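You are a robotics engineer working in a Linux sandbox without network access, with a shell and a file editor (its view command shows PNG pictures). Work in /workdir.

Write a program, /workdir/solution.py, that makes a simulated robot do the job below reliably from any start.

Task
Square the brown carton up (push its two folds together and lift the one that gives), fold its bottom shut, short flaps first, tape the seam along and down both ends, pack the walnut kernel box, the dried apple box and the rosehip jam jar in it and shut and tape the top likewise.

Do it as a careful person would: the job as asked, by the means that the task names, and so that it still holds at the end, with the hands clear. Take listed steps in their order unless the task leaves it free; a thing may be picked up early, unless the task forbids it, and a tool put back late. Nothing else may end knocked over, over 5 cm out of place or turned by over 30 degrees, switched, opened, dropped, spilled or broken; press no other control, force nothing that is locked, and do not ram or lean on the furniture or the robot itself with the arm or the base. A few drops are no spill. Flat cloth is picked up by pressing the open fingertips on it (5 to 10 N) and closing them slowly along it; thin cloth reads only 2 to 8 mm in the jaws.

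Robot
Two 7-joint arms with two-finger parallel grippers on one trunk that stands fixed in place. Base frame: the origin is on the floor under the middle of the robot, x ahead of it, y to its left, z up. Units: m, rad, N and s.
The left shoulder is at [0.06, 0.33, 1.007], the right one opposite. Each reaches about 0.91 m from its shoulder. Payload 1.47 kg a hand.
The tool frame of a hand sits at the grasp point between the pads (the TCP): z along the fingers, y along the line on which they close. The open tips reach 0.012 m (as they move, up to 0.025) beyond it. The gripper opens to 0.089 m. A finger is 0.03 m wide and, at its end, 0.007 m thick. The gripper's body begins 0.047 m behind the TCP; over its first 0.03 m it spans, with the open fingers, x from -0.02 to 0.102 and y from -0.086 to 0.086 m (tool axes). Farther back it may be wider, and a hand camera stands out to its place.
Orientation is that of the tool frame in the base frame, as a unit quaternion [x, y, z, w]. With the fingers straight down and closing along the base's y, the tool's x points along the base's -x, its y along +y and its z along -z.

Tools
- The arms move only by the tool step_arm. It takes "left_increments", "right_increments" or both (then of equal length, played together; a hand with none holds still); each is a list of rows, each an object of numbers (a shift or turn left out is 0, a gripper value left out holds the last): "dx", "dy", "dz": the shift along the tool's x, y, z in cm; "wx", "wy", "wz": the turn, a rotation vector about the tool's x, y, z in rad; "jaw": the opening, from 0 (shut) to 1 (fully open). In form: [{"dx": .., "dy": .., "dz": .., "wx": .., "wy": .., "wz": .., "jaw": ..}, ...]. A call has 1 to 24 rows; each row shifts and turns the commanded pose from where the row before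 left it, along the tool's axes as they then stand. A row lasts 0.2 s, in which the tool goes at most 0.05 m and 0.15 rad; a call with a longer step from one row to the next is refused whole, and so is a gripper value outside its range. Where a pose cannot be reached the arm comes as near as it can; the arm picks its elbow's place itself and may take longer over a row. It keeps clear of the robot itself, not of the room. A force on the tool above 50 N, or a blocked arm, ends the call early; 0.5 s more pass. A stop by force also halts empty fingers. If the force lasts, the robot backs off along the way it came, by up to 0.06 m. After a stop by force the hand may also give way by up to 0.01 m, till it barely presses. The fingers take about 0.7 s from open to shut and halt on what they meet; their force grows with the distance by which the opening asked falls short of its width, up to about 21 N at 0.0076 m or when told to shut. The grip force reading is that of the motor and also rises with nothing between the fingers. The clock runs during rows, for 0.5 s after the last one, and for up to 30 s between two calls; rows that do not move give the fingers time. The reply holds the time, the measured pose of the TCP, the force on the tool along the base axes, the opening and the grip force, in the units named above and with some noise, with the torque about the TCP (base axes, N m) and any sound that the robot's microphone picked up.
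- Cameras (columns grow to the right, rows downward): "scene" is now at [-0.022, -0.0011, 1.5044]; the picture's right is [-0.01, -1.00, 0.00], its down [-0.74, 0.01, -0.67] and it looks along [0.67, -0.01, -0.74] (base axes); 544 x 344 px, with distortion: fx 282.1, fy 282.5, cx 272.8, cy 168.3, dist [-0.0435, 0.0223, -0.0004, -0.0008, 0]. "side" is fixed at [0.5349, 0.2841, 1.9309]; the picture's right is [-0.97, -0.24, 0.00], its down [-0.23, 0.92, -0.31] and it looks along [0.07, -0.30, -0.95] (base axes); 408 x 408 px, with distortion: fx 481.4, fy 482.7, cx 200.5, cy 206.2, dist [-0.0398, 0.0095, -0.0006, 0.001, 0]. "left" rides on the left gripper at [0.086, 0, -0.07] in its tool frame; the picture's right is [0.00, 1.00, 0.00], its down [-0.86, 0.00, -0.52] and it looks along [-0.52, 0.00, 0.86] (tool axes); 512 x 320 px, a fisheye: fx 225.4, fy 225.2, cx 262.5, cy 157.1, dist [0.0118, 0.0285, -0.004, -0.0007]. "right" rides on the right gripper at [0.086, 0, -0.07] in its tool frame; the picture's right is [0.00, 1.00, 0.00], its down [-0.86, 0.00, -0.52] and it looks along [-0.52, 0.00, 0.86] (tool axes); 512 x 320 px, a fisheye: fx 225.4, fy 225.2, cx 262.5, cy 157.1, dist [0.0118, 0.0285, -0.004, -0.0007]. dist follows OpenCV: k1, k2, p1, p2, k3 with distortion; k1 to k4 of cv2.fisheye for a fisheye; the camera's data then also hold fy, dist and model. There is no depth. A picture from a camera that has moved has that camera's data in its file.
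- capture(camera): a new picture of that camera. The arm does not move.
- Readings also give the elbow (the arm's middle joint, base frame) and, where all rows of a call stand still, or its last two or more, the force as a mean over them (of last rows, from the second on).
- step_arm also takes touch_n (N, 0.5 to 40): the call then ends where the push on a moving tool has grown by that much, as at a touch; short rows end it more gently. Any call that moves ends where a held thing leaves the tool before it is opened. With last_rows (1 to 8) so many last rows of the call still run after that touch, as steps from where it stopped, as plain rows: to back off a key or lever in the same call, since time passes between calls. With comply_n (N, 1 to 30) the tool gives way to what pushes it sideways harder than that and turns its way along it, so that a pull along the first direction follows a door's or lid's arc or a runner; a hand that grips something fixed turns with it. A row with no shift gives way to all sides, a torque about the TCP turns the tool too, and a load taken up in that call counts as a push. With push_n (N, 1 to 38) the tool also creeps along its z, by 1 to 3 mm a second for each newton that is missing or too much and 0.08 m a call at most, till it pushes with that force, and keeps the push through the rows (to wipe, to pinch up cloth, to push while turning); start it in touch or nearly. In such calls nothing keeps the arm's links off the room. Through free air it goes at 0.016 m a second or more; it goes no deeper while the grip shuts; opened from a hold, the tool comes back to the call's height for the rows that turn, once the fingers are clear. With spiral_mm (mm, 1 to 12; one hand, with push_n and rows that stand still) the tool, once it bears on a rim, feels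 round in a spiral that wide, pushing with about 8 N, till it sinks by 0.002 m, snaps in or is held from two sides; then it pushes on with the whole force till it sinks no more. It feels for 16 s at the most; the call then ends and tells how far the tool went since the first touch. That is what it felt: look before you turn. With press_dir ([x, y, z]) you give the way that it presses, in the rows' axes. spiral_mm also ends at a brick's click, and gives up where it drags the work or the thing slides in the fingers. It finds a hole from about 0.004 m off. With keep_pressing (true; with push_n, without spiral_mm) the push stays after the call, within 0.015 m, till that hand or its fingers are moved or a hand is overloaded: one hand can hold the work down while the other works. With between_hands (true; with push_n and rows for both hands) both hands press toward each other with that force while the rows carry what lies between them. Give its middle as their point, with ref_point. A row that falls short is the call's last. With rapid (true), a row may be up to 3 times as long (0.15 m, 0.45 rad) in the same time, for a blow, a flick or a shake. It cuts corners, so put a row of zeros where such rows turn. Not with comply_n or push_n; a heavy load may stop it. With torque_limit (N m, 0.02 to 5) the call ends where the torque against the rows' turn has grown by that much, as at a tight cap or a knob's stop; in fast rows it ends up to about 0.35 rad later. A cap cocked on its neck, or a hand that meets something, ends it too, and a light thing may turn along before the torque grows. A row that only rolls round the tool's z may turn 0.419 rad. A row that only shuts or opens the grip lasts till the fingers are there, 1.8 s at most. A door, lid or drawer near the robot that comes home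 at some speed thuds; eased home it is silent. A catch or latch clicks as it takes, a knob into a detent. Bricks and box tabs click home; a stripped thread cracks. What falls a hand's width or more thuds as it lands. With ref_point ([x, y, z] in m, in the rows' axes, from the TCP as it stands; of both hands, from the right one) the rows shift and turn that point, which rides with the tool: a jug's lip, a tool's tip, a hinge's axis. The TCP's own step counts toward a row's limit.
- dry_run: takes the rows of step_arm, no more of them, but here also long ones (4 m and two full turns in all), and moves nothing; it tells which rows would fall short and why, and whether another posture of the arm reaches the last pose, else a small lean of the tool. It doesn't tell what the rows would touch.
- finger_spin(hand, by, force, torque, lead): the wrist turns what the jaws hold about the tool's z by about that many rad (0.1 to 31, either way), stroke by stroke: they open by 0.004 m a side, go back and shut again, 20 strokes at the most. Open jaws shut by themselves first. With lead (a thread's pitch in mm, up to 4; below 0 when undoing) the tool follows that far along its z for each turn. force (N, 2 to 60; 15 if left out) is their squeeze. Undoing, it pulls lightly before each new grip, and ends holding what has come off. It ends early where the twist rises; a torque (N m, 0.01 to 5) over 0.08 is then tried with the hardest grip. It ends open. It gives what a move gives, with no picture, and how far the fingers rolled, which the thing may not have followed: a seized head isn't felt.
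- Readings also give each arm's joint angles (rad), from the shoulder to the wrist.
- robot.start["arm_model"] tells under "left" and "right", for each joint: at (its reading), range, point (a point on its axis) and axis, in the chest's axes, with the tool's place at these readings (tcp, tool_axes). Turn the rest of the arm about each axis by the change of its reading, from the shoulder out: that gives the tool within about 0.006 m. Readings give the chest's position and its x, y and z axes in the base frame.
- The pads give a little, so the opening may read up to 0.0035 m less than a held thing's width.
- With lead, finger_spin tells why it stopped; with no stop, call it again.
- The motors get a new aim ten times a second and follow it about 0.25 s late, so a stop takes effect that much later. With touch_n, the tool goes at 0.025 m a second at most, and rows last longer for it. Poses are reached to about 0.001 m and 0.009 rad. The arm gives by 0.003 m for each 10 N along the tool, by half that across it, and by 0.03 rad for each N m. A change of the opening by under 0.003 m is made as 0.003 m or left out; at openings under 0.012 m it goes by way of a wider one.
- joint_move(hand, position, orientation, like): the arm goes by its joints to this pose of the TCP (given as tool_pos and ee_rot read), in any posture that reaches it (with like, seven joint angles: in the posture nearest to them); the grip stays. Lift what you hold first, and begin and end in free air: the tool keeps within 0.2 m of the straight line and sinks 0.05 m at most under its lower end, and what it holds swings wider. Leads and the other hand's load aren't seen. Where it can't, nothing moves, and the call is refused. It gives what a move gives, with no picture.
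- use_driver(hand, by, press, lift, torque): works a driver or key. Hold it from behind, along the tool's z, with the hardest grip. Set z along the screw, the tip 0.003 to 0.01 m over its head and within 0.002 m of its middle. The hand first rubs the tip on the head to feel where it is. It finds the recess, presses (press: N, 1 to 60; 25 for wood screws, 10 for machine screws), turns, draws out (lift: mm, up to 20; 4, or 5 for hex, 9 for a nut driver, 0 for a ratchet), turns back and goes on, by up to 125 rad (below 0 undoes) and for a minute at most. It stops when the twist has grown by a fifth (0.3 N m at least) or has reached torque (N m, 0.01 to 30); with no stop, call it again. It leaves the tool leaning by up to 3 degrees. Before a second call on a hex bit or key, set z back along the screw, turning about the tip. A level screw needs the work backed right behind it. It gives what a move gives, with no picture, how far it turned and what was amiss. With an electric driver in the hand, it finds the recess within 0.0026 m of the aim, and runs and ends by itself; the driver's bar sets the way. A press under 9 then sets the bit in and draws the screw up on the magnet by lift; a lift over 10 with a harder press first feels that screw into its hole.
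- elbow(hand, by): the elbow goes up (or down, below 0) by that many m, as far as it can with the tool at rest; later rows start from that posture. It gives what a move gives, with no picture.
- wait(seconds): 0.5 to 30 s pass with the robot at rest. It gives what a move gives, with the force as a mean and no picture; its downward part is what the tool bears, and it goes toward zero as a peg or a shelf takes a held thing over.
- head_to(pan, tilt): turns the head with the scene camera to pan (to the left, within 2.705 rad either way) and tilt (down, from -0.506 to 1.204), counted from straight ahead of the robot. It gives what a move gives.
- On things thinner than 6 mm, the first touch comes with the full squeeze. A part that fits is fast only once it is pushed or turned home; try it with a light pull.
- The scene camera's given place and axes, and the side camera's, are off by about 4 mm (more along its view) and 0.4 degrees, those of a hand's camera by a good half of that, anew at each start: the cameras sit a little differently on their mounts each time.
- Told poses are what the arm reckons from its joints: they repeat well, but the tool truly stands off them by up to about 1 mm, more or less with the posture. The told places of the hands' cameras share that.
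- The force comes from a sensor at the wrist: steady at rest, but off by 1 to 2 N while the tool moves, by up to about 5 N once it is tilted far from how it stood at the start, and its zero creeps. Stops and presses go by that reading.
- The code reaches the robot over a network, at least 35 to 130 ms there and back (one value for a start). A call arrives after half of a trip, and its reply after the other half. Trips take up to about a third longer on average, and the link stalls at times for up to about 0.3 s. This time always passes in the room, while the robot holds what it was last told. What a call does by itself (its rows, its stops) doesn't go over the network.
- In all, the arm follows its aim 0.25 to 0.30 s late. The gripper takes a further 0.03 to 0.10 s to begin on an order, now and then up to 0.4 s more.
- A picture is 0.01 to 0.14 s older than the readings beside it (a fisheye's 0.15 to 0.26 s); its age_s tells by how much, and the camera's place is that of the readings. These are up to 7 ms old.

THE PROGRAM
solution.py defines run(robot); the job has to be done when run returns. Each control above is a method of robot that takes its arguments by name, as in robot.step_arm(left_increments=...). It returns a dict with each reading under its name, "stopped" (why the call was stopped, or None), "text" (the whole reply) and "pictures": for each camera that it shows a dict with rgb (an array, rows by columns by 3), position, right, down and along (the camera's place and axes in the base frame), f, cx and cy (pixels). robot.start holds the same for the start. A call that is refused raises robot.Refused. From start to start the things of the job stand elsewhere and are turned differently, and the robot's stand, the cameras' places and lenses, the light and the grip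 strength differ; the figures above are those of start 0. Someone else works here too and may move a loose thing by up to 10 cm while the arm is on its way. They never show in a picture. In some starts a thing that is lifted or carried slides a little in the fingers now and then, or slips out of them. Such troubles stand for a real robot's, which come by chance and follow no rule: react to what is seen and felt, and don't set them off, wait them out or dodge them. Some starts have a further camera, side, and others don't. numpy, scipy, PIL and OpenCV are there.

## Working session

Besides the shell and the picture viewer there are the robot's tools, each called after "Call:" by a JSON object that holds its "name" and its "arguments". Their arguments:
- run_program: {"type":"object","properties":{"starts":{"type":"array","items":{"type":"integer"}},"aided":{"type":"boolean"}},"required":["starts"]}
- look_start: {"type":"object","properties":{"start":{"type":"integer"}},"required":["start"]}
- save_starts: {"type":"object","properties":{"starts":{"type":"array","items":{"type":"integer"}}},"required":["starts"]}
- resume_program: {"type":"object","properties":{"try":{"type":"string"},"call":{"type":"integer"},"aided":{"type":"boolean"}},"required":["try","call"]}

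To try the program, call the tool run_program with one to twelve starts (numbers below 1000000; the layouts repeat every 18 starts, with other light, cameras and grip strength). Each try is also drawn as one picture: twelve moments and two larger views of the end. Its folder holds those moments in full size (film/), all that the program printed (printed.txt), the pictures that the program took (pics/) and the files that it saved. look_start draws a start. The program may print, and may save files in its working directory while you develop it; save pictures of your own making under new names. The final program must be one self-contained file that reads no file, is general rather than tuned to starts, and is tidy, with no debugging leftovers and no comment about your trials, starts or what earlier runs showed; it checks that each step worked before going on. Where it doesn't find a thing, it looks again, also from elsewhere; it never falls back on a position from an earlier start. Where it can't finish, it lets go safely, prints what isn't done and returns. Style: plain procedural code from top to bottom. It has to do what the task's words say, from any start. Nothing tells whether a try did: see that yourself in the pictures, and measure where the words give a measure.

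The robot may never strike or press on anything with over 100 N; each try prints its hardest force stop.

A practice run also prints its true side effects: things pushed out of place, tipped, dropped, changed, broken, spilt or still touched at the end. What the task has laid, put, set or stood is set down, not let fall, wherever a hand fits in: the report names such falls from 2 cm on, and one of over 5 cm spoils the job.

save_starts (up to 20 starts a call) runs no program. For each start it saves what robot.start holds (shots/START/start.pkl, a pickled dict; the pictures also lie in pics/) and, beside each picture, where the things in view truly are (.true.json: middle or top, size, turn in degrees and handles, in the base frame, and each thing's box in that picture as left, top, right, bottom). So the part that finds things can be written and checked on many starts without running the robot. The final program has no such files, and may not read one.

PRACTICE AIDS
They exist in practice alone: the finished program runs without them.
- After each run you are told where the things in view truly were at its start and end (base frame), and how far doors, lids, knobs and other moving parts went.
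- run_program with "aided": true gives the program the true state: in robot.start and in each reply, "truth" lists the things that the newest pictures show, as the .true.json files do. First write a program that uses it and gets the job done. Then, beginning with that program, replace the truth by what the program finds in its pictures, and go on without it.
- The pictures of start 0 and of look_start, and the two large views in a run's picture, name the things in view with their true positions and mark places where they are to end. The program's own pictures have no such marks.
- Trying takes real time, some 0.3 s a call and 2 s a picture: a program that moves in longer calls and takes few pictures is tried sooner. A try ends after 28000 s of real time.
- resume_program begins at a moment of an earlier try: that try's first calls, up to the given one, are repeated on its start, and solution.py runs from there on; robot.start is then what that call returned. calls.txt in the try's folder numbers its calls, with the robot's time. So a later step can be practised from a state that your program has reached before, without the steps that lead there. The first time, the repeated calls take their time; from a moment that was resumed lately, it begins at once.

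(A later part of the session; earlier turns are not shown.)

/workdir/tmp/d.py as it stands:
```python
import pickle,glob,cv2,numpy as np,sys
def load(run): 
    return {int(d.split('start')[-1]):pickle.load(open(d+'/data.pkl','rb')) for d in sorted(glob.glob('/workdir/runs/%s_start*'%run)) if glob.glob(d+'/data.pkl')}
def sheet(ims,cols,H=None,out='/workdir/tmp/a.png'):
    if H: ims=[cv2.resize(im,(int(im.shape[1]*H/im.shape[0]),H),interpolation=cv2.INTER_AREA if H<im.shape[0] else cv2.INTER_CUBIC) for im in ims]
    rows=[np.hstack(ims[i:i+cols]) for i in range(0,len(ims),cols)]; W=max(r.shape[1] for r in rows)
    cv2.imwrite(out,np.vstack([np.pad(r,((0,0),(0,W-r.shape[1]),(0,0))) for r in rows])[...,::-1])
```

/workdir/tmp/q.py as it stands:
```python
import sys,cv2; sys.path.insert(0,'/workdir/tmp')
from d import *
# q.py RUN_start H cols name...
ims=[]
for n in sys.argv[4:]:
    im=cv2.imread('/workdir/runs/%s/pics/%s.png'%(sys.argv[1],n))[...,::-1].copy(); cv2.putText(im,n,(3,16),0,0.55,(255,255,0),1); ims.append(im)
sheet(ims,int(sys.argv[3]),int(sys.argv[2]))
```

Call:
{"name": "run_program", "arguments": {"starts": [115,116,117,118,119,120,121,122,123,124]}}

```text
start 115: the program ran to its end; ended at 1225 s after 645 calls; force stops 0; side effects: none; picture: runs/128_start115/film.png
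truly, at the start (base frame, m): walnut kernel box middle [0.816, 0.161, 0.769], turned 102.0 degrees; brown carton inside top [0.62, -0.181, 0.813], turned -85.0 degrees; dried apple box middle [0.909, 0.181, 0.767], turned 108.0 degrees; rosehip jam jar middle [0.726, 0.142, 0.781], turned 112.0 degrees; brown carton left bottom flap middle [0.58, -0.155, 0.748], turned to 0.0 degrees (shut 90.0, open 0.0); brown carton front bottom flap middle [0.579, -0.185, 0.742], turned to 0.0 degrees (shut 90.0, open 0.0); brown carton back bottom flap middle [0.591, -0.324, 0.751], turned to 0.0 degrees (shut 90.0, open 0.0); brown carton left wall middle [0.66, -0.148, 0.748], turned to 2.0 degrees (shut 90.0, open 0.0); brown carton back wall middle [0.675, -0.317, 0.751], turned to 178.0 degrees (shut 90.0, open 0.0)
truly, at the end (base frame, m): brown carton middle [0.652, -0.14, 0.79], turned -38.0 degrees; walnut kernel box middle [0.665, -0.248, 0.767], turned -125.0 degrees; brown carton inside top [0.608, -0.197, 0.748], turned -38.0 degrees; dried apple box middle [0.553, -0.163, 0.765], turned -128.0 degrees; rosehip jam jar middle [0.614, -0.203, 0.777], turned 131.0 degrees; brown carton right top flap middle [0.662, -0.24, 0.834], turned to 90.0 degrees (shut 90.0, open 0.0); brown carton back top flap middle [0.591, -0.229, 0.838], turned to 90.1 degrees (shut 90.0, open 0.0); brown carton front top flap middle [0.631, -0.168, 0.838], turned to 90.3 degrees (shut 90.0, open 0.0); brown carton right wall middle [0.691, -0.261, 0.79], turned to 87.8 degrees (shut 90.0, open 0.0); brown carton left top flap middle [0.559, -0.157, 0.834], turned to 90.0 degrees (shut 90.0, open 0.0); brown carton back wall middle [0.569, -0.257, 0.79], turned to 92.2 degrees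 (shut 90.0, open 0.0); brown carton left wall middle [0.53, -0.136, 0.79], turned to 87.8 degrees (shut 90.0, open 0.0); brown carton back bottom flap middle [0.591, -0.229, 0.742], turned to 90.0 degrees (shut 90.0, open 0.0); brown carton front bottom flap middle [0.631, -0.168, 0.742], turned to 90.0 degrees (shut 90.0, open 0.0); brown carton left bottom flap middle [0.559, -0.157, 0.745], turned to 89.7 degrees (shut 90.0, open 0.0); blue tape gun middle [0.676, -0.54, 0.769], turned -6.0 degrees
truly, parts that move: brown carton left bottom flap turns from 90 (shut) to 0 (open) degrees: 0 at the start, 0 to 119.6 on the way, 89.7 at the end; brown carton front bottom flap turns from 90 (shut) to 0 (open) degrees: 0 at the start, -1.3 to 90.3 on the way, 90 at the end; brown carton back bottom flap turns from 90 (shut) to 0 (open) degrees: 0 at the start, -1.6 to 90.3 on the way, 90 at the end; brown carton left wall turns from 90 (shut) to 0 (open) degrees: 2 at the start, 2 to 135 on the way, 87.8 at the end; brown carton back wall turns from 90 (shut) to 0 (open) degrees: 178 at the start, 45 to 178 on the way, 92.2 at the end; brown carton back top flap turns from 90 (shut) to 0 (open) degrees: 0 at the start, -107.7 to 90.4 on the way, 90.1 at the end; brown carton front top flap turns from 90 (shut) to 0 (open) degrees: 0 at the start, -0.8 to 90.3 on the way, 90.3 at the end; brown carton left top flap turns from 90 (shut) to 0 (open) degrees: 0 at the start, -1.9 to 119.4 on the way, 90 at the end
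Trying again, because the dried apple box did not come to rest on the bottom.
Trying again, because the roller does not bear on the carton.
Trying again, because the tape gun is no longer where it was.
The carton is packed and taped.

start 116: the program ran to its end; ended at 947 s after 485 calls; force stops 0; side effects: none; picture: runs/128_start116/film.png
truly, at the start (base frame, m): brown carton middle [0.632, -0.267, 0.742], turned -62.0 degrees; walnut kernel box middle [0.71, 0.066, 0.769], turned 35.0 degrees; brown carton inside top [0.594, -0.286, 0.813], turned -62.0 degrees; dried apple box middle [0.765, -0.012, 0.767], turned 40.0 degrees; rosehip jam jar middle [0.658, 0.142, 0.781], turned 45.0 degrees; brown carton left bottom flap middle [0.547, -0.277, 0.748], turned to 0.0 degrees (shut 90.0, open 0.0); brown carton front bottom flap middle [0.557, -0.306, 0.742], turned to 0.0 degrees (shut 90.0, open 0.0); brown carton left wall middle [0.618, -0.24, 0.748], turned to 2.0 degrees (shut 90.0, open 0.0); brown carton back bottom flap middle [0.622, -0.43, 0.751], turned to 0.0 degrees (shut 90.0, open 0.0); brown carton back wall middle [0.697, -0.391, 0.751], turned to 178.0 degrees (shut 90.0, open 0.0); brown carton left top flap middle [0.688, -0.203, 0.748], turned to 0.0 degrees (shut 90.0, open 0.0); brown carton front top flap middle [0.706, -0.228, 0.742], turned to 0.0 degrees (shut 90.0, open 0.0); brown carton back top flap middle [0.771, -0.352, 0.751], turned to 0.0 degrees (shut 90.0, open 0.0)
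truly, at the end (base frame, m): brown carton middle [0.652, -0.146, 0.79], turned -38.0 degrees; walnut kernel box middle [0.665, -0.254, 0.767], turned 54.0 degrees; brown carton inside top [0.608, -0.203, 0.748], turned -38.0 degrees; dried apple box middle [0.55, -0.164, 0.765], turned 54.0 degrees; rosehip jam jar middle [0.614, -0.207, 0.777], turned -22.0 degrees; brown carton right top flap middle [0.662, -0.246, 0.834], turned to 90.0 degrees (shut 90.0, open 0.0); brown carton back top flap middle [0.59, -0.234, 0.838], turned to 90.2 degrees (shut 90.0, open 0.0); brown carton front top flap middle [0.63, -0.174, 0.838], turned to 90.3 degrees (shut 90.0, open 0.0); brown carton right wall middle [0.691, -0.267, 0.79], turned to 87.8 degrees (shut 90.0, open 0.0); brown carton left top flap middle [0.559, -0.163, 0.834], turned to 90.0 degrees (shut 90.0, open 0.0); brown carton back wall middle [0.568, -0.263, 0.79], turned to 92.2 degrees (shut 90.0, open 0.0); brown carton left wall middle [0.53, -0.142, 0.79], turned to 87.8 degrees (shut 90.0, open 0.0); brown carton back bottom flap middle [0.59, -0.234, 0.742], turned to 90.0 degrees (shut 90.0, open 0.0); brown carton front bottom flap middle [0.63, -0.174, 0.742], turned to 90.0 degrees (shut 90.0, open 0.0); brown carton left bottom flap middle [0.559, -0.163, 0.745], turned to 89.7 degrees (shut 90.0, open 0.0); carton leaflet middle [1.066, -0.272, 0.873], turned -93.0 degrees
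truly, parts that move: brown carton left bottom flap turns from 90 (shut) to 0 (open) degrees: 0 at the start, 0 to 120.6 on the way, 89.7 at the end; brown carton front bottom flap turns from 90 (shut) to 0 (open) degrees: 0 at the start, -1.4 to 90.3 on the way, 90 at the end; brown carton left wall turns from 90 (shut) to 0 (open) degrees: 2 at the start, 2 to 135 on the way, 87.8 at the end; brown carton back bottom flap turns from 90 (shut) to 0 (open) degrees: 0 at the start, -1.6 to 90.3 on the way, 90 at the end; brown carton back wall turns from 90 (shut) to 0 (open) degrees: 178 at the start, 45 to 178 on the way, 92.2 at the end; brown carton left top flap turns from 90 (shut) to 0 (open) degrees: 0 at the start, -1.9 to 117.7 on the way, 90 at the end; brown carton front top flap turns from 90 (shut) to 0 (open) degrees: 0 at the start, -0.4 to 90.3 on the way, 90.3 at the end; brown carton back top flap turns from 90 (shut) to 0 (open) degrees: 0 at the start, -108.1 to 90.3 on the way, 90.2 at the end
The carton is packed and taped.

start 117: the program ran to its end; ended at 902 s after 473 calls; force stops 0; side effects: none; picture: runs/128_start117/film.png
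truly, at the start (base frame, m): brown carton middle [0.664, -0.219, 0.742], turned -97.0 degrees; walnut kernel box middle [0.778, 0.159, 0.769], turned -14.0 degrees; brown carton inside top [0.622, -0.213, 0.813], turned -97.0 degrees; dried apple box middle [0.755, 0.067, 0.767], turned -9.0 degrees; rosehip jam jar middle [0.801, 0.249, 0.781], turned -4.0 degrees; brown carton back bottom flap middle [0.563, -0.347, 0.751], turned to 0.0 degrees (shut 90.0, open 0.0); brown carton front bottom flap middle [0.581, -0.208, 0.742], turned to 0.0 degrees (shut 90.0, open 0.0); brown carton left bottom flap middle [0.588, -0.178, 0.748], turned to 0.0 degrees (shut 90.0, open 0.0); brown carton back wall middle [0.646, -0.357, 0.751], turned to 178.0 degrees (shut 90.0, open 0.0); brown carton left wall middle [0.668, -0.189, 0.748], turned to 2.0 degrees (shut 90.0, open 0.0); brown carton back top flap middle [0.729, -0.368, 0.751], turned to 0.0 degrees (shut 90.0, open 0.0); brown carton left top flap middle [0.747, -0.199, 0.748], turned to 0.0 degrees (shut 90.0, open 0.0); brown carton front top flap middle [0.747, -0.229, 0.742], turned to 0.0 degrees (shut 90.0, open 0.0); produce board middle [0.777, 0.157, 0.744], turned -14.0 degrees
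truly, at the end (base frame, m): brown carton middle [0.652, -0.143, 0.79], turned -38.0 degrees; walnut kernel box middle [0.67, -0.244, 0.767], turned -126.0 degrees; brown carton inside top [0.608, -0.2, 0.748], turned -38.0 degrees; dried apple box middle [0.554, -0.156, 0.765], turned -126.0 degrees; rosehip jam jar middle [0.621, -0.19, 0.775], turned -129.0 degrees; brown carton right top flap middle [0.662, -0.243, 0.834], turned to 90.0 degrees (shut 90.0, open 0.0); brown carton back top flap middle [0.59, -0.231, 0.838], turned to 90.1 degrees (shut 90.0, open 0.0); brown carton front top flap middle [0.63, -0.171, 0.838], turned to 90.3 degrees (shut 90.0, open 0.0); brown carton right wall middle [0.69, -0.264, 0.79], turned to 87.7 degrees (shut 90.0, open 0.0); brown carton left top flap middle [0.559, -0.16, 0.834], turned to 90.0 degrees (shut 90.0, open 0.0); brown carton left wall middle [0.53, -0.139, 0.79], turned to 87.7 degrees (shut 90.0, open 0.0); brown carton back wall middle [0.568, -0.26, 0.79], turned to 92.3 degrees (shut 90.0, open 0.0); brown carton back bottom flap middle [0.59, -0.231, 0.742], turned to 90.0 degrees (shut 90.0, open 0.0); brown carton front bottom flap middle [0.63, -0.171, 0.742], turned to 90.0 degrees (shut 90.0, open 0.0); brown carton left bottom flap middle [0.559, -0.16, 0.745], turned to 89.7 degrees (shut 90.0, open 0.0); blue tape gun middle [0.729, -0.547, 0.769], turned -10.0 degrees
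truly, parts that move: brown carton back bottom flap turns from 90 (shut) to 0 (open) degrees: 0 at the start, -1.5 to 90.4 on the way, 90 at the end; brown carton front bottom flap turns from 90 (shut) to 0 (open) degrees: 0 at the start, -1.2 to 90.3 on the way, 90 at the end; brown carton left bottom flap turns from 90 (shut) to 0 (open) degrees: 0 at the start, 0 to 120.5 on the way, 89.7 at the end; brown carton back wall turns from 90 (shut) to 0 (open) degrees: 178 at the start, 45 to 178 on the way, 92.3 at the end; brown carton left wall turns from 90 (shut) to 0 (open) degrees: 2 at the start, 2 to 135 on the way, 87.7 at the end; brown carton back top flap turns from 90 (shut) to 0 (open) degrees: 0 at the start, -107.7 to 90.3 on the way, 90.1 at the end; brown carton left top flap turns from 90 (shut) to 0 (open) degrees: 0 at the start, -4.4 to 119.7 on the way, 90 at the end; brown carton front top flap turns from 90 (shut) to 0 (open) degrees: 0 at the start, -0.7 to 90.3 on the way, 90.3 at the end
The carton is packed and taped.

start 118: the program ran to its end; ended at 905 s after 481 calls; force stops 0; side effects: none; picture: runs/128_start118/film.png
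truly, at the start (base frame, m): walnut kernel box middle [0.664, 0.128, 0.769], turned -82.0 degrees; brown carton inside top [0.627, -0.187, 0.813], turned -110.0 degrees; dried apple box middle [0.57, 0.114, 0.767], turned -76.0 degrees; rosehip jam jar middle [0.755, 0.141, 0.781], turned -72.0 degrees; brown carton back bottom flap middle [0.541, -0.305, 0.751], turned to 0.0 degrees (shut 90.0, open 0.0); brown carton right bottom flap middle [0.535, -0.334, 0.744], turned to -0.0 degrees (shut 90.0, open 0.0); produce board middle [0.661, 0.127, 0.744], turned -82.0 degrees; brown carton front bottom flap middle [0.588, -0.173, 0.742], turned to 0.0 degrees (shut 90.0, open 0.0); brown carton left bottom flap middle [0.602, -0.146, 0.748], turned to 0.0 degrees (shut 90.0, open 0.0); brown carton back wall middle [0.62, -0.333, 0.751], turned to 178.0 degrees (shut 90.0, open 0.0); brown carton left wall middle [0.677, -0.172, 0.748], turned to 2.0 degrees (shut 90.0, open 0.0); brown carton back top flap middle [0.699, -0.361, 0.751], turned to 0.0 degrees (shut 90.0, open 0.0)
truly, at the end (base frame, m): brown carton middle [0.647, -0.139, 0.79], turned -36.0 degrees; walnut kernel box middle [0.664, -0.245, 0.767], turned -124.0 degrees; brown carton inside top [0.605, -0.197, 0.748], turned -36.0 degrees; dried apple box middle [0.548, -0.164, 0.765], turned -125.0 degrees; rosehip jam jar middle [0.613, -0.21, 0.777], turned 47.0 degrees; brown carton right top flap middle [0.659, -0.238, 0.834], turned to 90.0 degrees (shut 90.0, open 0.0); brown carton back top flap middle [0.588, -0.229, 0.838], turned to 90.1 degrees (shut 90.0, open 0.0); brown carton front top flap middle [0.626, -0.168, 0.838], turned to 90.3 degrees (shut 90.0, open 0.0); brown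 carton right wall middle [0.689, -0.258, 0.79], turned to 87.7 degrees (shut 90.0, open 0.0); brown carton left top flap middle [0.554, -0.158, 0.834], turned to 90.0 degrees (shut 90.0, open 0.0); brown carton back wall middle [0.567, -0.258, 0.79], turned to 92.3 degrees (shut 90.0, open 0.0); brown carton left wall middle [0.524, -0.138, 0.79], turned to 87.7 degrees (shut 90.0, open 0.0); brown carton back bottom flap middle [0.588, -0.229, 0.742], turned to 90.0 degrees (shut 90.0, open 0.0); brown carton front bottom flap middle [0.626, -0.168, 0.742], turned to 90.0 degrees (shut 90.0, open 0.0); brown carton left bottom flap middle [0.554, -0.158, 0.745], turned to 89.7 degrees (shut 90.0, open 0.0); blue tape gun middle [0.73, -0.559, 0.769], turned -15.0 degrees
truly, parts that move: brown carton back bottom flap turns from 90 (shut) to 0 (open) degrees: 0 at the start, -1.5 to 90.3 on the way, 90 at the end; brown carton right bottom flap turns from 90 (shut) to 0 (open) degrees: -0 at the start, -0 to 106.4 on the way, 89.6 at the end; brown carton front bottom flap turns from 90 (shut) to 0 (open) degrees: 0 at the start, -1.4 to 90.3 on the way, 90 at the end; brown carton left bottom flap turns from 90 (shut) to 0 (open) degrees: 0 at the start, 0 to 119.6 on the way, 89.7 at the end; brown carton back wall turns from 90 (shut) to 0 (open) degrees: 178 at the start, 45 to 178 on the way, 92.3 at the end; brown carton left wall turns from 90 (shut) to 0 (open) degrees: 2 at the start, 2 to 135 on the way, 87.7 at the end; brown carton back top flap turns from 90 (shut) to 0 (open) degrees: 0 at the start, -107.9 to 90.3 on the way, 90.1 at the end; brown carton front top flap turns from 90 (shut) to 0 (open) degrees: 0 at the start, -0.7 to 90.3 on the way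, 90.3 at the end
The carton is packed and taped.

start 119: the program ran to its end; ended at 587 s after 322 calls; force stops 0; side effects: none; picture: runs/128_start119/film.png
truly, at the start (base frame, m): walnut kernel box middle [0.696, 0.218, 0.769], turned -149.0 degrees; brown carton inside top [0.629, -0.14, 0.813], turned -81.0 degrees; dried apple box middle [0.647, 0.3, 0.767], turned -144.0 degrees; rosehip jam jar middle [0.744, 0.139, 0.781], turned -139.0 degrees; brown carton left bottom flap middle [0.587, -0.116, 0.748], turned to 0.0 degrees (shut 90.0, open 0.0); brown carton front bottom flap middle [0.588, -0.146, 0.742], turned to 0.0 degrees (shut 90.0, open 0.0); brown carton back bottom flap middle [0.61, -0.284, 0.751], turned to 0.0 degrees (shut 90.0, open 0.0); brown carton left wall middle [0.666, -0.103, 0.748], turned to 2.0 degrees (shut 90.0, open 0.0); brown carton back wall middle [0.693, -0.271, 0.751], turned to 178.0 degrees (shut 90.0, open 0.0); produce board middle [0.695, 0.221, 0.744], turned -149.0 degrees; brown carton left top flap middle [0.745, -0.09, 0.748], turned to 0.0 degrees (shut 90.0, open 0.0); brown carton front top flap middle [0.753, -0.119, 0.742], turned to 0.0 degrees (shut 90.0, open 0.0)
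truly, at the end (base frame, m): brown carton middle [0.622, -0.104, 0.79], turned -44.0 degrees; walnut kernel box middle [0.696, 0.218, 0.769], turned -149.0 degrees; brown carton inside top [0.573, -0.155, 0.748], turned -44.0 degrees; dried apple box middle [0.647, 0.3, 0.767], turned -144.0 degrees; rosehip jam jar middle [0.744, 0.139, 0.781], turned -139.0 degrees; brown carton back top flap middle [0.506, -0.232, 0.858], turned to -55.4 degrees (shut 90.0, open 0.0); brown carton left top flap middle [0.501, -0.087, 0.87], turned to 0.0 degrees (shut 90.0, open 0.0); brown carton right top flap middle [0.648, -0.228, 0.87], turned to -0.0 degrees (shut 90.0, open 0.0); brown carton front top flap middle [0.622, -0.104, 0.874], turned to 0.5 degrees (shut 90.0, open 0.0); brown carton back wall middle [0.527, -0.211, 0.79], turned to 92.3 degrees (shut 90.0, open 0.0); brown carton left wall middle [0.501, -0.087, 0.79], turned to 87.7 degrees (shut 90.0, open 0.0); brown carton right wall middle [0.648, -0.228, 0.79], turned to 87.7 degrees (shut 90.0, open 0.0); brown carton back bottom flap middle [0.552, -0.185, 0.742], turned to 90.0 degrees (shut 90.0, open 0.0); brown carton right bottom flap middle [0.621, -0.204, 0.746], turned to 89.7 degrees (shut 90.0, open 0.0); brown carton left bottom flap middle [0.528, -0.111, 0.746], turned to 89.7 degrees (shut 90.0, open 0.0); brown carton front bottom flap middle [0.598, -0.129, 0.742], turned to 90.0 degrees (shut 90.0, open 0.0)
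truly, parts that move: brown carton left bottom flap turns from 90 (shut) to 0 (open) degrees: 0 at the start, 0 to 120.7 on the way, 89.7 at the end; brown carton front bottom flap turns from 90 (shut) to 0 (open) degrees: 0 at the start, -1.5 to 90.3 on the way, 90 at the end; brown carton back bottom flap turns from 90 (shut) to 0 (open) degrees: 0 at the start, -1.5 to 90.3 on the way, 90 at the end; brown carton left wall turns from 90 (shut) to 0 (open) degrees: 2 at the start, 2 to 135 on the way, 87.7 at the end; brown carton back wall turns from 90 (shut) to 0 (open) degrees: 178 at the start, 45 to 178 on the way, 92.3 at the end; brown carton left top flap turns from 90 (shut) to 0 (open) degrees: 0 at the start, 0 to 0 on the way, 0 at the end; brown carton front top flap turns from 90 (shut) to 0 (open) degrees: 0 at the start, -0.1 to 1.6 on the way, 0.5 at the end; brown carton back top flap turns from 90 (shut) to 0 (open) degrees: 0 at the start, -107.9 to 3 on the way, -55.4 at the end
Trying again, because a short flap was not felt.
Trying again, because the carton is no longer where it was.
Trying again, because the carton is no longer where it was.
Trying again, because the right hand missed the carton.
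Trying again, because the right hand missed the carton.
Trying again, because the right hand missed the carton.
Trying again, because the right hand missed the carton.
Stopping, because the right hand missed the carton. Not done: packing the goods, shutting the top, taping the top.

start 120: the program ran to its end; ended at 946 s after 499 calls; force stops 0; side effects: none; picture: runs/128_start120/film.png
truly, at the start (base frame, m): walnut kernel box middle [0.711, 0.032, 0.769], turned -99.0 degrees; brown carton inside top [0.612, -0.195, 0.813], turned -94.0 degrees; dried apple box middle [0.617, 0.048, 0.767], turned -94.0 degrees; rosehip jam jar middle [0.802, 0.018, 0.781], turned -89.0 degrees; brown carton back bottom flap middle [0.562, -0.333, 0.751], turned to 0.0 degrees (shut 90.0, open 0.0); brown carton front bottom flap middle [0.57, -0.193, 0.742], turned to 0.0 degrees (shut 90.0, open 0.0); brown carton left bottom flap middle [0.576, -0.163, 0.748], turned to 0.0 degrees (shut 90.0, open 0.0); brown carton back wall middle [0.645, -0.338, 0.751], turned to 178.0 degrees (shut 90.0, open 0.0); brown carton left wall middle [0.656, -0.168, 0.748], turned to 2.0 degrees (shut 90.0, open 0.0)
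truly, at the end (base frame, m): brown carton middle [0.653, -0.144, 0.79], turned -37.0 degrees; walnut kernel box middle [0.663, -0.259, 0.767], turned -125.0 degrees; brown carton inside top [0.61, -0.201, 0.748], turned -37.0 degrees; dried apple box middle [0.552, -0.166, 0.765], turned -126.0 degrees; rosehip jam jar middle [0.617, -0.204, 0.776], turned -150.0 degrees; brown carton right top flap middle [0.664, -0.244, 0.834], turned to 90.0 degrees (shut 90.0, open 0.0); brown carton back top flap middle [0.592, -0.233, 0.838], turned to 90.2 degrees (shut 90.0, open 0.0); brown carton front top flap middle [0.632, -0.172, 0.838], turned to 90.3 degrees (shut 90.0, open 0.0); brown carton right wall middle [0.693, -0.264, 0.79], turned to 87.7 degrees (shut 90.0, open 0.0); brown carton left top flap middle [0.56, -0.162, 0.834], turned to 90.0 degrees (shut 90.0, open 0.0); brown carton back wall middle [0.571, -0.261, 0.79], turned to 92.3 degrees (shut 90.0, open 0.0); brown carton left wall middle [0.531, -0.141, 0.79], turned to 87.7 degrees (shut 90.0, open 0.0); brown carton back bottom flap middle [0.593, -0.233, 0.742], turned to 89.8 degrees (shut 90.0, open 0.0); brown carton front bottom flap middle [0.632, -0.172, 0.742], turned to 89.8 degrees (shut 90.0, open 0.0); brown carton left bottom flap middle [0.56, -0.161, 0.746], turned to 89.7 degrees (shut 90.0, open 0.0); blue tape gun middle [0.691, -0.515, 0.769], turned -7.0 degrees
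truly, parts that move: brown carton back bottom flap turns from 90 (shut) to 0 (open) degrees: 0 at the start, -1.6 to 90.3 on the way, 89.8 at the end; brown carton front bottom flap turns from 90 (shut) to 0 (open) degrees: 0 at the start, -1.3 to 90.3 on the way, 89.8 at the end; brown carton left bottom flap turns from 90 (shut) to 0 (open) degrees: 0 at the start, 0 to 119.3 on the way, 89.7 at the end; brown carton back wall turns from 90 (shut) to 0 (open) degrees: 178 at the start, 45 to 178 on the way, 92.3 at the end; brown carton left wall turns from 90 (shut) to 0 (open) degrees: 2 at the start, 2 to 135 on the way, 87.7 at the end; brown carton back top flap turns from 90 (shut) to 0 (open) degrees: 0 at the start, -108 to 90.3 on the way, 90.2 at the end; brown carton front top flap turns from 90 (shut) to 0 (open) degrees: 0 at the start, -0.4 to 90.3 on the way, 90.3 at the end; brown carton left top flap turns from 90 (shut) to 0 (open) degrees: 0 at the start, -1.2 to 116.4 on the way, 90 at the end
Trying again, because the walnut kernel box slipped from the fingers.
The carton is packed and taped.

start 121: the program ran to its end; ended at 907 s after 481 calls; force stops 0; side effects: none; picture: runs/128_start121/film.png
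truly, at the start (base frame, m): brown carton middle [0.652, -0.193, 0.742], turned -72.0 degrees; walnut kernel box middle [0.712, 0.088, 0.769], turned -12.0 degrees; brown carton inside top [0.612, -0.206, 0.813], turned -72.0 degrees; dried apple box middle [0.693, -0.005, 0.767], turned -6.0 degrees; rosehip jam jar middle [0.731, 0.178, 0.781], turned -2.0 degrees; brown carton back bottom flap middle [0.617, -0.352, 0.751], turned to 0.0 degrees (shut 90.0, open 0.0); brown carton front bottom flap middle [0.572, -0.219, 0.742], turned to 0.0 degrees (shut 90.0, open 0.0); brown carton left bottom flap middle [0.567, -0.189, 0.748], turned to 0.0 degrees (shut 90.0, open 0.0); brown carton back wall middle [0.696, -0.325, 0.751], turned to 178.0 degrees (shut 90.0, open 0.0); brown carton left wall middle [0.643, -0.164, 0.748], turned to 2.0 degrees (shut 90.0, open 0.0); brown carton back top flap middle [0.776, -0.299, 0.751], turned to 0.0 degrees (shut 90.0, open 0.0); brown carton front top flap middle [0.732, -0.166, 0.742], turned to 0.0 degrees (shut 90.0, open 0.0); brown carton left top flap middle [0.718, -0.139, 0.748], turned to 0.0 degrees (shut 90.0, open 0.0); blue tape gun middle [0.74, -0.549, 0.769], turned -16.0 degrees; produce board middle [0.711, 0.085, 0.744], turned -12.0 degrees
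truly, at the end (base frame, m): brown carton middle [0.652, -0.146, 0.79], turned -38.0 degrees; walnut kernel box middle [0.666, -0.252, 0.767], turned -126.0 degrees; brown carton inside top [0.608, -0.203, 0.748], turned -38.0 degrees; dried apple box middle [0.552, -0.161, 0.765], turned -126.0 degrees; rosehip jam jar middle [0.611, -0.203, 0.775], turned 110.0 degrees; brown carton right top flap middle [0.661, -0.246, 0.834], turned to 90.0 degrees (shut 90.0, open 0.0); brown carton back top flap middle [0.59, -0.235, 0.838], turned to 90.1 degrees (shut 90.0, open 0.0); brown carton front top flap middle [0.63, -0.175, 0.838], turned to 90.3 degrees (shut 90.0, open 0.0); brown carton right wall middle [0.69, -0.267, 0.79], turned to 87.8 degrees (shut 90.0, open 0.0); brown carton left top flap middle [0.558, -0.163, 0.834], turned to 90.0 degrees (shut 90.0, open 0.0); brown carton back wall middle [0.568, -0.263, 0.79], turned to 92.2 degrees (shut 90.0, open 0.0); brown carton left wall middle [0.529, -0.142, 0.79], turned to 87.8 degrees (shut 90.0, open 0.0); brown carton back bottom flap middle [0.59, -0.235, 0.742], turned to 90.0 degrees (shut 90.0, open 0.0); brown carton front bottom flap middle [0.63, -0.175, 0.742], turned to 90.0 degrees (shut 90.0, open 0.0); brown carton left bottom flap middle [0.558, -0.163, 0.745], turned to 89.7 degrees (shut 90.0, open 0.0); blue tape gun middle [0.736, -0.548, 0.769], turned -17.0 degrees
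truly, parts that move: brown carton back bottom flap turns from 90 (shut) to 0 (open) degrees: 0 at the start, -1.6 to 90.3 on the way, 90 at the end; brown carton front bottom flap turns from 90 (shut) to 0 (open) degrees: 0 at the start, -1.5 to 90.3 on the way, 90 at the end; brown carton left bottom flap turns from 90 (shut) to 0 (open) degrees: 0 at the start, 0 to 119.6 on the way, 89.7 at the end; brown carton back wall turns from 90 (shut) to 0 (open) degrees: 178 at the start, 45 to 178 on the way, 92.2 at the end; brown carton left wall turns from 90 (shut) to 0 (open) degrees: 2 at the start, 2 to 135 on the way, 87.8 at the end; brown carton back top flap turns from 90 (shut) to 0 (open) degrees: 0 at the start, -107.9 to 90.3 on the way, 90.1 at the end; brown carton front top flap turns from 90 (shut) to 0 (open) degrees: 0 at the start, -0.7 to 90.3 on the way, 90.3 at the end; brown carton left top flap turns from 90 (shut) to 0 (open) degrees: 0 at the start, -5.6 to 116.4 on the way, 90 at the end
The carton is packed and taped.

start 122: the program ran to its end; ended at 1039 s after 563 calls; force stops 0; side effects: none; picture: runs/128_start122/film.png
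truly, at the start (base frame, m): brown carton middle [0.646, -0.122, 0.742], turned -89.0 degrees; walnut kernel box middle [0.65, 0.152, 0.769], turned -28.0 degrees; brown carton inside top [0.604, -0.123, 0.813], turned -89.0 degrees; dried apple box middle [0.606, 0.067, 0.767], turned -22.0 degrees; rosehip jam jar middle [0.693, 0.233, 0.781], turned -18.0 degrees; produce board middle [0.649, 0.149, 0.744], turned -28.0 degrees; brown carton back bottom flap middle [0.565, -0.264, 0.751], turned to 0.0 degrees (shut 90.0, open 0.0); brown carton front bottom flap middle [0.562, -0.124, 0.742], turned to 0.0 degrees (shut 90.0, open 0.0); brown carton left bottom flap middle [0.565, -0.094, 0.748], turned to 0.0 degrees (shut 90.0, open 0.0); brown carton back wall middle [0.649, -0.262, 0.751], turned to 178.0 degrees (shut 90.0, open 0.0); brown carton left wall middle [0.645, -0.092, 0.748], turned to 2.0 degrees (shut 90.0, open 0.0); brown carton left top flap middle [0.725, -0.09, 0.748], turned to 0.0 degrees (shut 90.0, open 0.0); brown carton back top flap middle [0.733, -0.26, 0.751], turned to 0.0 degrees (shut 90.0, open 0.0)
truly, at the end (base frame, m): brown carton middle [0.647, -0.145, 0.79], turned -38.0 degrees; walnut kernel box middle [0.663, -0.25, 0.767], turned -125.0 degrees; brown carton inside top [0.604, -0.202, 0.748], turned -38.0 degrees; dried apple box middle [0.548, -0.166, 0.765], turned -127.0 degrees; rosehip jam jar middle [0.611, -0.208, 0.777], turned -93.0 degrees; brown carton right top flap middle [0.657, -0.245, 0.834], turned to 90.0 degrees (shut 90.0, open 0.0); brown carton back top flap middle [0.586, -0.234, 0.838], turned to 90.1 degrees (shut 90.0, open 0.0); brown carton front top flap middle [0.626, -0.174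, 0.838], turned to 90.3 degrees (shut 90.0, open 0.0); brown carton right wall middle [0.686, -0.266, 0.79], turned to 87.8 degrees (shut 90.0, open 0.0); brown carton left top flap middle [0.554, -0.162, 0.834], turned to 90.0 degrees (shut 90.0, open 0.0); brown carton back wall middle [0.564, -0.262, 0.79], turned to 92.2 degrees (shut 90.0, open 0.0); brown carton left wall middle [0.525, -0.142, 0.79], turned to 87.8 degrees (shut 90.0, open 0.0); brown carton back bottom flap middle [0.586, -0.234, 0.742], turned to 90.0 degrees (shut 90.0, open 0.0); brown carton front bottom flap middle [0.626, -0.174, 0.742], turned to 90.0 degrees (shut 90.0, open 0.0); brown carton left bottom flap middle [0.554, -0.162, 0.745], turned to 89.7 degrees (shut 90.0, open 0.0); blue tape gun middle [0.718, -0.509, 0.769], turned -1.0 degrees
truly, parts that move: brown carton back bottom flap turns from 90 (shut) to 0 (open) degrees: 0 at the start, -1.6 to 90.4 on the way, 90 at the end; brown carton front bottom flap turns from 90 (shut) to 0 (open) degrees: 0 at the start, -1.4 to 90.3 on the way, 90 at the end; brown carton left bottom flap turns from 90 (shut) to 0 (open) degrees: 0 at the start, 0 to 118.2 on the way, 89.7 at the end; brown carton back wall turns from 90 (shut) to 0 (open) degrees: 178 at the start, 45 to 178 on the way, 92.2 at the end; brown carton left wall turns from 90 (shut) to 0 (open) degrees: 2 at the start, 2 to 135 on the way, 87.8 at the end; brown carton left top flap turns from 90 (shut) to 0 (open) degrees: 0 at the start, 0 to 115.1 on the way, 90 at the end; brown carton back top flap turns from 90 (shut) to 0 (open) degrees: 0 at the start, -107.8 to 90.4 on the way, 90.1 at the end; brown carton front top flap turns from 90 (shut) to 0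 (open) degrees: 0 at the start, -1.1 to 90.3 on the way, 90.3 at the end
Trying again, because the fold did not give.
Trying again, because the left fingertips did not get down beside the fold.
Trying again, because the tape gun has slid far through the fingers.
Trying again, because the tape gun is no longer where it was.
The carton is packed and taped.

start 123: the program ran to its end; ended at 918 s after 480 calls; force stops 0; side effects: none; picture: runs/128_start123/film.png
truly, at the start (base frame, m): brown carton middle [0.625, -0.196, 0.742], turned -79.0 degrees; walnut kernel box middle [0.769, 0.103, 0.769], turned -26.0 degrees; brown carton inside top [0.584, -0.204, 0.813], turned -79.0 degrees; dried apple box middle [0.728, 0.017, 0.767], turned -20.0 degrees; rosehip jam jar middle [0.808, 0.186, 0.781], turned -15.0 degrees; brown carton left bottom flap middle [0.541, -0.182, 0.748], turned to 0.0 degrees (shut 90.0, open 0.0); brown carton front bottom flap middle [0.543, -0.212, 0.742], turned to 0.0 degrees (shut 90.0, open 0.0); brown carton back bottom flap middle [0.57, -0.35, 0.751], turned to 0.0 degrees (shut 90.0, open 0.0); brown carton left wall middle [0.619, -0.167, 0.748], turned to 2.0 degrees (shut 90.0, open 0.0); brown carton back wall middle [0.652, -0.334, 0.751], turned to 178.0 degrees (shut 90.0, open 0.0); brown carton left top flap middle [0.698, -0.151, 0.748], turned to 0.0 degrees (shut 90.0, open 0.0); brown carton front top flap middle [0.707, -0.18, 0.742], turned to 0.0 degrees (shut 90.0, open 0.0); brown carton back top flap middle [0.734, -0.317, 0.751], turned to 0.0 degrees (shut 90.0, open 0.0); blue tape gun middle [0.696, -0.521, 0.769], turned 20.0 degrees
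truly, at the end (base frame, m): brown carton middle [0.649, -0.142, 0.79], turned -37.0 degrees; walnut kernel box middle [0.663, -0.249, 0.767], turned -125.0 degrees; brown carton inside top [0.606, -0.199, 0.748], turned -37.0 degrees; dried apple box middle [0.55, -0.163, 0.765], turned -128.0 degrees; rosehip jam jar middle [0.611, -0.216, 0.777], turned 107.0 degrees; brown carton right top flap middle [0.66, -0.241, 0.834], turned to 90.0 degrees (shut 90.0, open 0.0); brown carton back top flap middle [0.588, -0.231, 0.838], turned to 90.2 degrees (shut 90.0, open 0.0); brown carton front top flap middle [0.628, -0.17, 0.838], turned to 90.3 degrees (shut 90.0, open 0.0); brown carton right wall middle [0.689, -0.262, 0.79], turned to 87.7 degrees (shut 90.0, open 0.0); brown carton left top flap middle [0.556, -0.159, 0.834], turned to 90.0 degrees (shut 90.0, open 0.0); brown carton back wall middle [0.566, -0.259, 0.79], turned to 92.3 degrees (shut 90.0, open 0.0); brown carton left wall middle [0.527, -0.138, 0.79], turned to 87.7 degrees (shut 90.0, open 0.0); brown carton back bottom flap middle [0.588, -0.231, 0.742], turned to 90.0 degrees (shut 90.0, open 0.0); brown carton front bottom flap middle [0.628, -0.17, 0.742], turned to 90.0 degrees (shut 90.0, open 0.0); brown carton left bottom flap middle [0.556, -0.159, 0.745], turned to 89.7 degrees (shut 90.0, open 0.0); blue tape gun middle [0.701, -0.526, 0.769], turned 17.0 degrees
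truly, parts that move: brown carton left bottom flap turns from 90 (shut) to 0 (open) degrees: 0 at the start, -1.1 to 119.6 on the way, 89.7 at the end; brown carton front bottom flap turns from 90 (shut) to 0 (open) degrees: 0 at the start, -1.4 to 90.3 on the way, 90 at the end; brown carton back bottom flap turns from 90 (shut) to 0 (open) degrees: 0 at the start, -1.6 to 90.3 on the way, 90 at the end; brown carton left wall turns from 90 (shut) to 0 (open) degrees: 2 at the start, 2 to 135 on the way, 87.7 at the end; brown carton back wall turns from 90 (shut) to 0 (open) degrees: 178 at the start, 45 to 178 on the way, 92.3 at the end; brown carton left top flap turns from 90 (shut) to 0 (open) degrees: 0 at the start, -1.6 to 118 on the way, 90 at the end; brown carton front top flap turns from 90 (shut) to 0 (open) degrees: 0 at the start, -0.7 to 90.3 on the way, 90.3 at the end; brown carton back top flap turns from 90 (shut) to 0 (open) degrees: 0 at the start, -107.9 to 90.3 on the way, 90.2 at the end
The carton is packed and taped.

start 124: the program ran to its end; ended at 1019 s after 527 calls; force stops 0; side effects: none; picture: runs/128_start124/film.png
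truly, at the start (base frame, m): brown carton middle [0.628, -0.192, 0.742], turned -84.0 degrees; walnut kernel box middle [0.773, 0.086, 0.769], turned 13.0 degrees; brown carton inside top [0.586, -0.197, 0.813], turned -84.0 degrees; dried apple box middle [0.796, -0.006, 0.767], turned 19.0 degrees; rosehip jam jar middle [0.752, 0.176, 0.781], turned 23.0 degrees; brown carton front bottom flap middle [0.544, -0.202, 0.742], turned to 0.0 degrees (shut 90.0, open 0.0); brown carton back bottom flap middle [0.56, -0.341, 0.751], turned to 0.0 degrees (shut 90.0, open 0.0); brown carton left bottom flap middle [0.545, -0.171, 0.748], turned to 0.0 degrees (shut 90.0, open 0.0); brown carton left wall middle [0.624, -0.162, 0.748], turned to 2.0 degrees (shut 90.0, open 0.0); brown carton back wall middle [0.643, -0.331, 0.751], turned to 178.0 degrees (shut 90.0, open 0.0); brown carton left top flap middle [0.704, -0.153, 0.748], turned to 0.0 degrees (shut 90.0, open 0.0); brown carton front top flap middle [0.711, -0.183, 0.742], turned to 0.0 degrees (shut 90.0, open 0.0); brown carton back top flap middle [0.727, -0.322, 0.751], turned to 0.0 degrees (shut 90.0, open 0.0)
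truly, at the end (base frame, m): brown carton middle [0.648, -0.136, 0.79], turned -39.0 degrees; walnut kernel box middle [0.66, -0.241, 0.767], turned -127.0 degrees; brown carton inside top [0.603, -0.192, 0.748], turned -39.0 degrees; dried apple box middle [0.549, -0.157, 0.765], turned -127.0 degrees; rosehip jam jar middle [0.613, -0.201, 0.777], turned -138.0 degrees; brown carton right top flap middle [0.656, -0.236, 0.834], turned to 90.0 degrees (shut 90.0, open 0.0); brown carton back top flap middle [0.584, -0.224, 0.838], turned to 90.2 degrees (shut 90.0, open 0.0); brown carton front top flap middle [0.625, -0.164, 0.838], turned to 90.3 degrees (shut 90.0, open 0.0); brown carton right wall middle [0.684, -0.258, 0.79], turned to 87.7 degrees (shut 90.0, open 0.0); brown carton left top flap middle [0.554, -0.152, 0.834], turned to 90.0 degrees (shut 90.0, open 0.0); brown carton back wall middle [0.562, -0.252, 0.79], turned to 92.3 degrees (shut 90.0, open 0.0); brown carton left wall middle [0.525, -0.13, 0.79], turned to 87.7 degrees (shut 90.0, open 0.0); brown carton back bottom flap middle [0.584, -0.224, 0.742], turned to 90.0 degrees (shut 90.0, open 0.0); brown carton front bottom flap middle [0.625, -0.164, 0.742], turned to 90.0 degrees (shut 90.0, open 0.0); brown carton left bottom flap middle [0.554, -0.151, 0.745], turned to 89.7 degrees (shut 90.0, open 0.0)
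truly, parts that move: brown carton front bottom flap turns from 90 (shut) to 0 (open) degrees: 0 at the start, -1.5 to 90.3 on the way, 90 at the end; brown carton back bottom flap turns from 90 (shut) to 0 (open) degrees: 0 at the start, -1.6 to 90.3 on the way, 90 at the end; brown carton left bottom flap turns from 90 (shut) to 0 (open) degrees: 0 at the start, 0 to 120.7 on the way, 89.7 at the end; brown carton left wall turns from 90 (shut) to 0 (open) degrees: 2 at the start, 2 to 135 on the way, 87.7 at the end; brown carton back wall turns from 90 (shut) to 0 (open) degrees: 178 at the start, 45 to 178 on the way, 92.3 at the end; brown carton left top flap turns from 90 (shut) to 0 (open) degrees: 0 at the start, -1.5 to 115.6 on the way, 90 at the end; brown carton front top flap turns from 90 (shut) to 0 (open) degrees: 0 at the start, -0.4 to 90.3 on the way, 90.3 at the end; brown carton back top flap turns from 90 (shut) to 0 (open) degrees: 0 at the start, -107.7 to 90.3 on the way, 90.2 at the end
Trying again, because the tape gun slipped from the fingers.
The carton is packed and taped.
```

```bash
cd /workdir; cat > tmp/ends2.py <<'E'
import sys,cv2,glob,os,json,numpy as np
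sys.path.insert(0,'/workdir/tmp')
rows=[]
for d in sorted(glob.glob('/workdir/runs/%s_start*'%sys.argv[1]),key=lambda d:int(d.split('start')[-1])):
    names=sorted(os.path.basename(p)[:-4] for p in glob.glob(d+'/pics/*.png')); got={}
    for a,b in zip(names,names[1:]):
        if a.endswith('left') and b.endswith('right') and int(b[:3])==int(a[:3])+1:
            L,R=[json.load(open('%s/pics/%s.json'%(d,n))) for n in (a,b)]
            if abs(L['along'][2]+0.722)<0.015 and abs(L['right'][2])<0.02 and abs(np.linalg.norm(np.subtract(L['position'],R['position']))-0.42)<0.06 and R['position'][2]-L['position'][2]<0.03: got[L['position'][2]>1.03]=(a,b)
    ims=[]
    for k in (True,False):
        for n in got.get(k,(None,None)):
            if n is None: ims.append(np.zeros((160,160,3),np.uint8)); continue
            im=cv2.imread('%s/pics/%s.png'%(d,n))[30:300,130:400]; im=cv2.resize(im,(160,160),interpolation=cv2.INTER_AREA)
            ims.append(np.clip(im*min(2.0,110/np.median(im)),0,255).astype(np.uint8))
    cv2.putText(ims[0],d.split('start')[-1],(3,16),0,0.55,(0,255,255),1)
    rows.append(np.hstack(ims))
if len(rows)%2: rows.append(0*rows[0])
cv2.imwrite('/workdir/tmp/a.png',np.vstack([np.hstack(rows[i:i+2]) for i in range(0,len(rows),2)]))
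E
python3 tmp/ends2.py 128; ls runs/128_start119/pics/*.png | xargs -n1 basename | tr '\n' ' '
```

```text
000_left.png 000_right.png 000_scene.png 000_side.png 017_scene.png 022_right.png 031_left.png 032_right.png 078_left.png 084_left.png 098_left.png 108_left.png 109_right.png 121_left.png 122_right.png 128_left.png 129_right.png 136_left.png 137_right.png 160_left.png 161_right.png 166_right.png 170_right.png 175_right.png 180_right.png 182_left.png 186_right.png 195_right.png 218_right.png 244_right.png 253_left.png 254_right.png 264_left.png 265_right.png 274_left.png 275_right.png 286_left.png 287_right.png 300_left.png 314_left.png 315_right.png 326_left.png 327_right.png 338_left.png 339_right.png 349_left.png 350_right.png 361_left.png 362_right.png 
```

View /workdir/tmp/a.png

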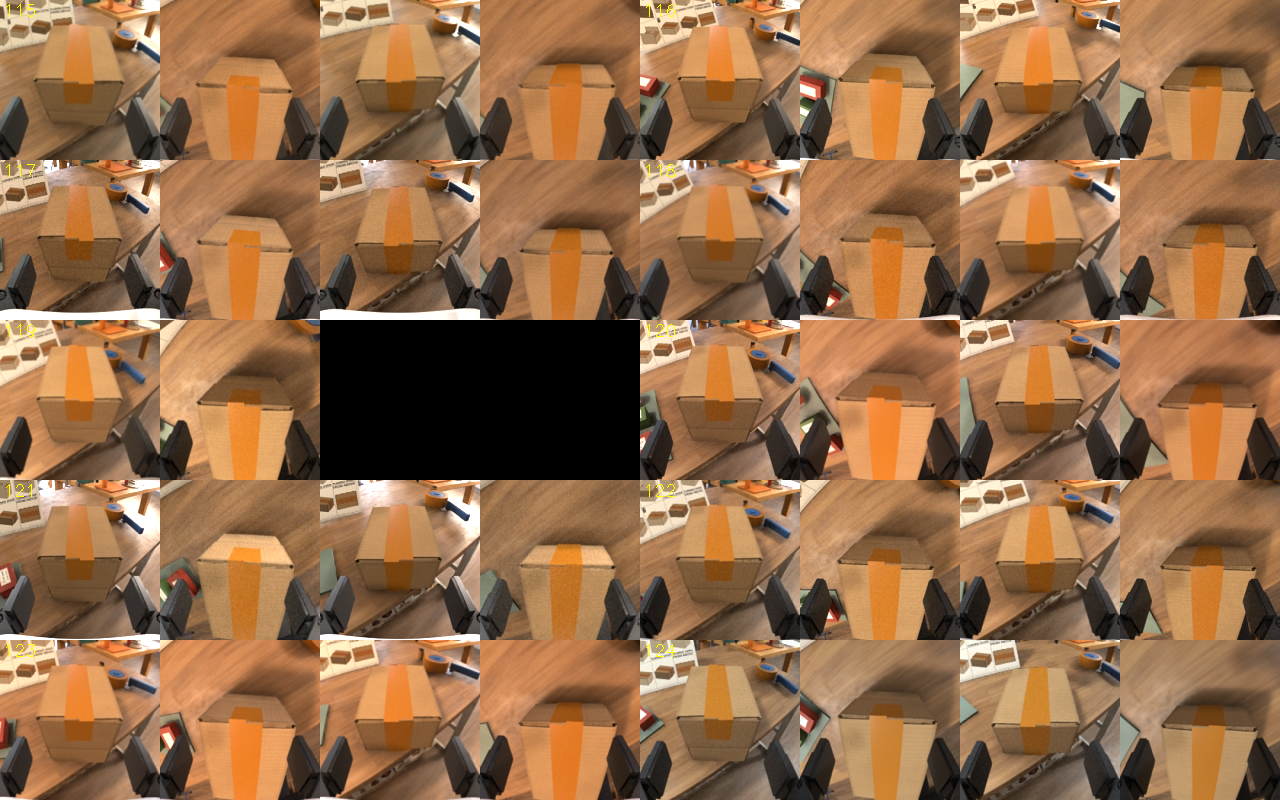

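```bash
cd /workdir; python3 tmp/q.py 128_start119 280 3 274_left 286_left 287_right 300_left 314_left 315_right; grep -h "hold_open/confirm" runs/{09,1}*/trace.txt | awk '{k=$1; sub("#","",k); print}' | sed -E 's/see [^ ]* carton//' | awk 'NR%2==0' | cut -c1-70 | head -24; sed -n '236,262p' runs/128_start119/calls.txt | tr '\n' ';'
```

```text
#221  (0.610 -0.202 52) q0.32 moved 1 err 0 0 -0.1 bb=90 fb=90 lb=90 l
#227  (0.615 -0.199 51) q0.25 moved 2 err 3 -2 -1.2 bb=90 fb=90 lb=90 
#227  (0.610 -0.194 52) q0.26 moved 2 err 3 5 0.1 bb=90 fb=90 lb=90 lw
#228  (0.615 -0.203 56) q0.27 moved 14 err 1 -5 2.1 bb=90 fb=90 lb=90 
#227  (0.612 -0.204 53) q0.28 moved 7 err -1 -3 -0.5 bb=90 fb=90 lb=90
#229  (0.613 -0.207 52) q0.25 moved 9 err -3 -5 -0.6 bb=90 fb=90 lb=90
#247  (0.613 -0.203 53) q0.27 moved 8 err -2 -2 0.9 bb=90 fb=90 lb=90 
#228  (0.617 -0.205 52) q0.30 moved 10 err 0 -7 -0.4 bb=90 fb=90 lb=90
#273  (0.615 -0.203 51) q0.28 moved 12 err -0 -5 -1.2 bb=90 fb=90 lb=9
#244  (0.612 -0.206 53) q0.24 moved 8 err -3 -4 1.2 bb=90 fb=90 lb=90 
#14  (0.609 -0.202 55) q0.28 moved 2 err -0 1 2.5 bb=90 fb=90 lb=90 lw
#14  (0.609 -0.200 53) q0.29 moved 4 err 1 3 1.2 bb=90 fb=90 lb=90 lw=
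#14  (0.608 -0.202 53) q0.27 moved 1 err -1 2 1.2 bb=90 fb=90 lb=90 lw
#14  (0.617 -0.206 53) q0.29 moved 6 err 1 -7 0.9 bb=90 fb=90 lb=90 lw
#14  (0.617 -0.206 53) q0.30 moved 6 err 1 -7 0.7 bb=90 fb=90 lb=90 lw
#14  (0.608 -0.200 53) q0.29 moved 5 err 1 3 0.9 bb=90 fb=90 lb=90 lw=
#132  (0.618 -0.203 52) q0.28 moved 5 err 3 -7 0.1 bb=90 fb=90 lb=90 l
#247  (0.618 -0.204 52) q0.28 moved 10 err 1 -8 0.1 bb=90 fb=90 lb=90 
#228  (0.614 -0.203 53) q0.27 moved 9 err -1 -4 0.9 bb=90 fb=90 lb=90 
236 451.5 s joint_move;237 452.8 s joint_move;238 454.2 s joint_move;239 455.9 s joint_move;240 457.1 s joint_move;241 458.3 s step_arm;242 459.4 s step_arm;243 459.4 s capture;244 460.3 s capture;245 464.4 s step_arm;246 466.7 s step_arm;247 468.7 s step_arm;248 470.7 s step_arm;249 472.9 s step_arm;250 478.4 s step_arm;251 480.2 s step_arm;252 482.4 s step_arm;253 484.6 s step_arm;254 485.9 s step_arm;255 486.9 s step_arm;256 487.0 s capture;257 489.8 s step_arm;258 491.9 s step_arm;259 493.1 s step_arm;260 494.9 s step_arm;261 496.4 s joint_move;262 498.0 s joint_move;
```

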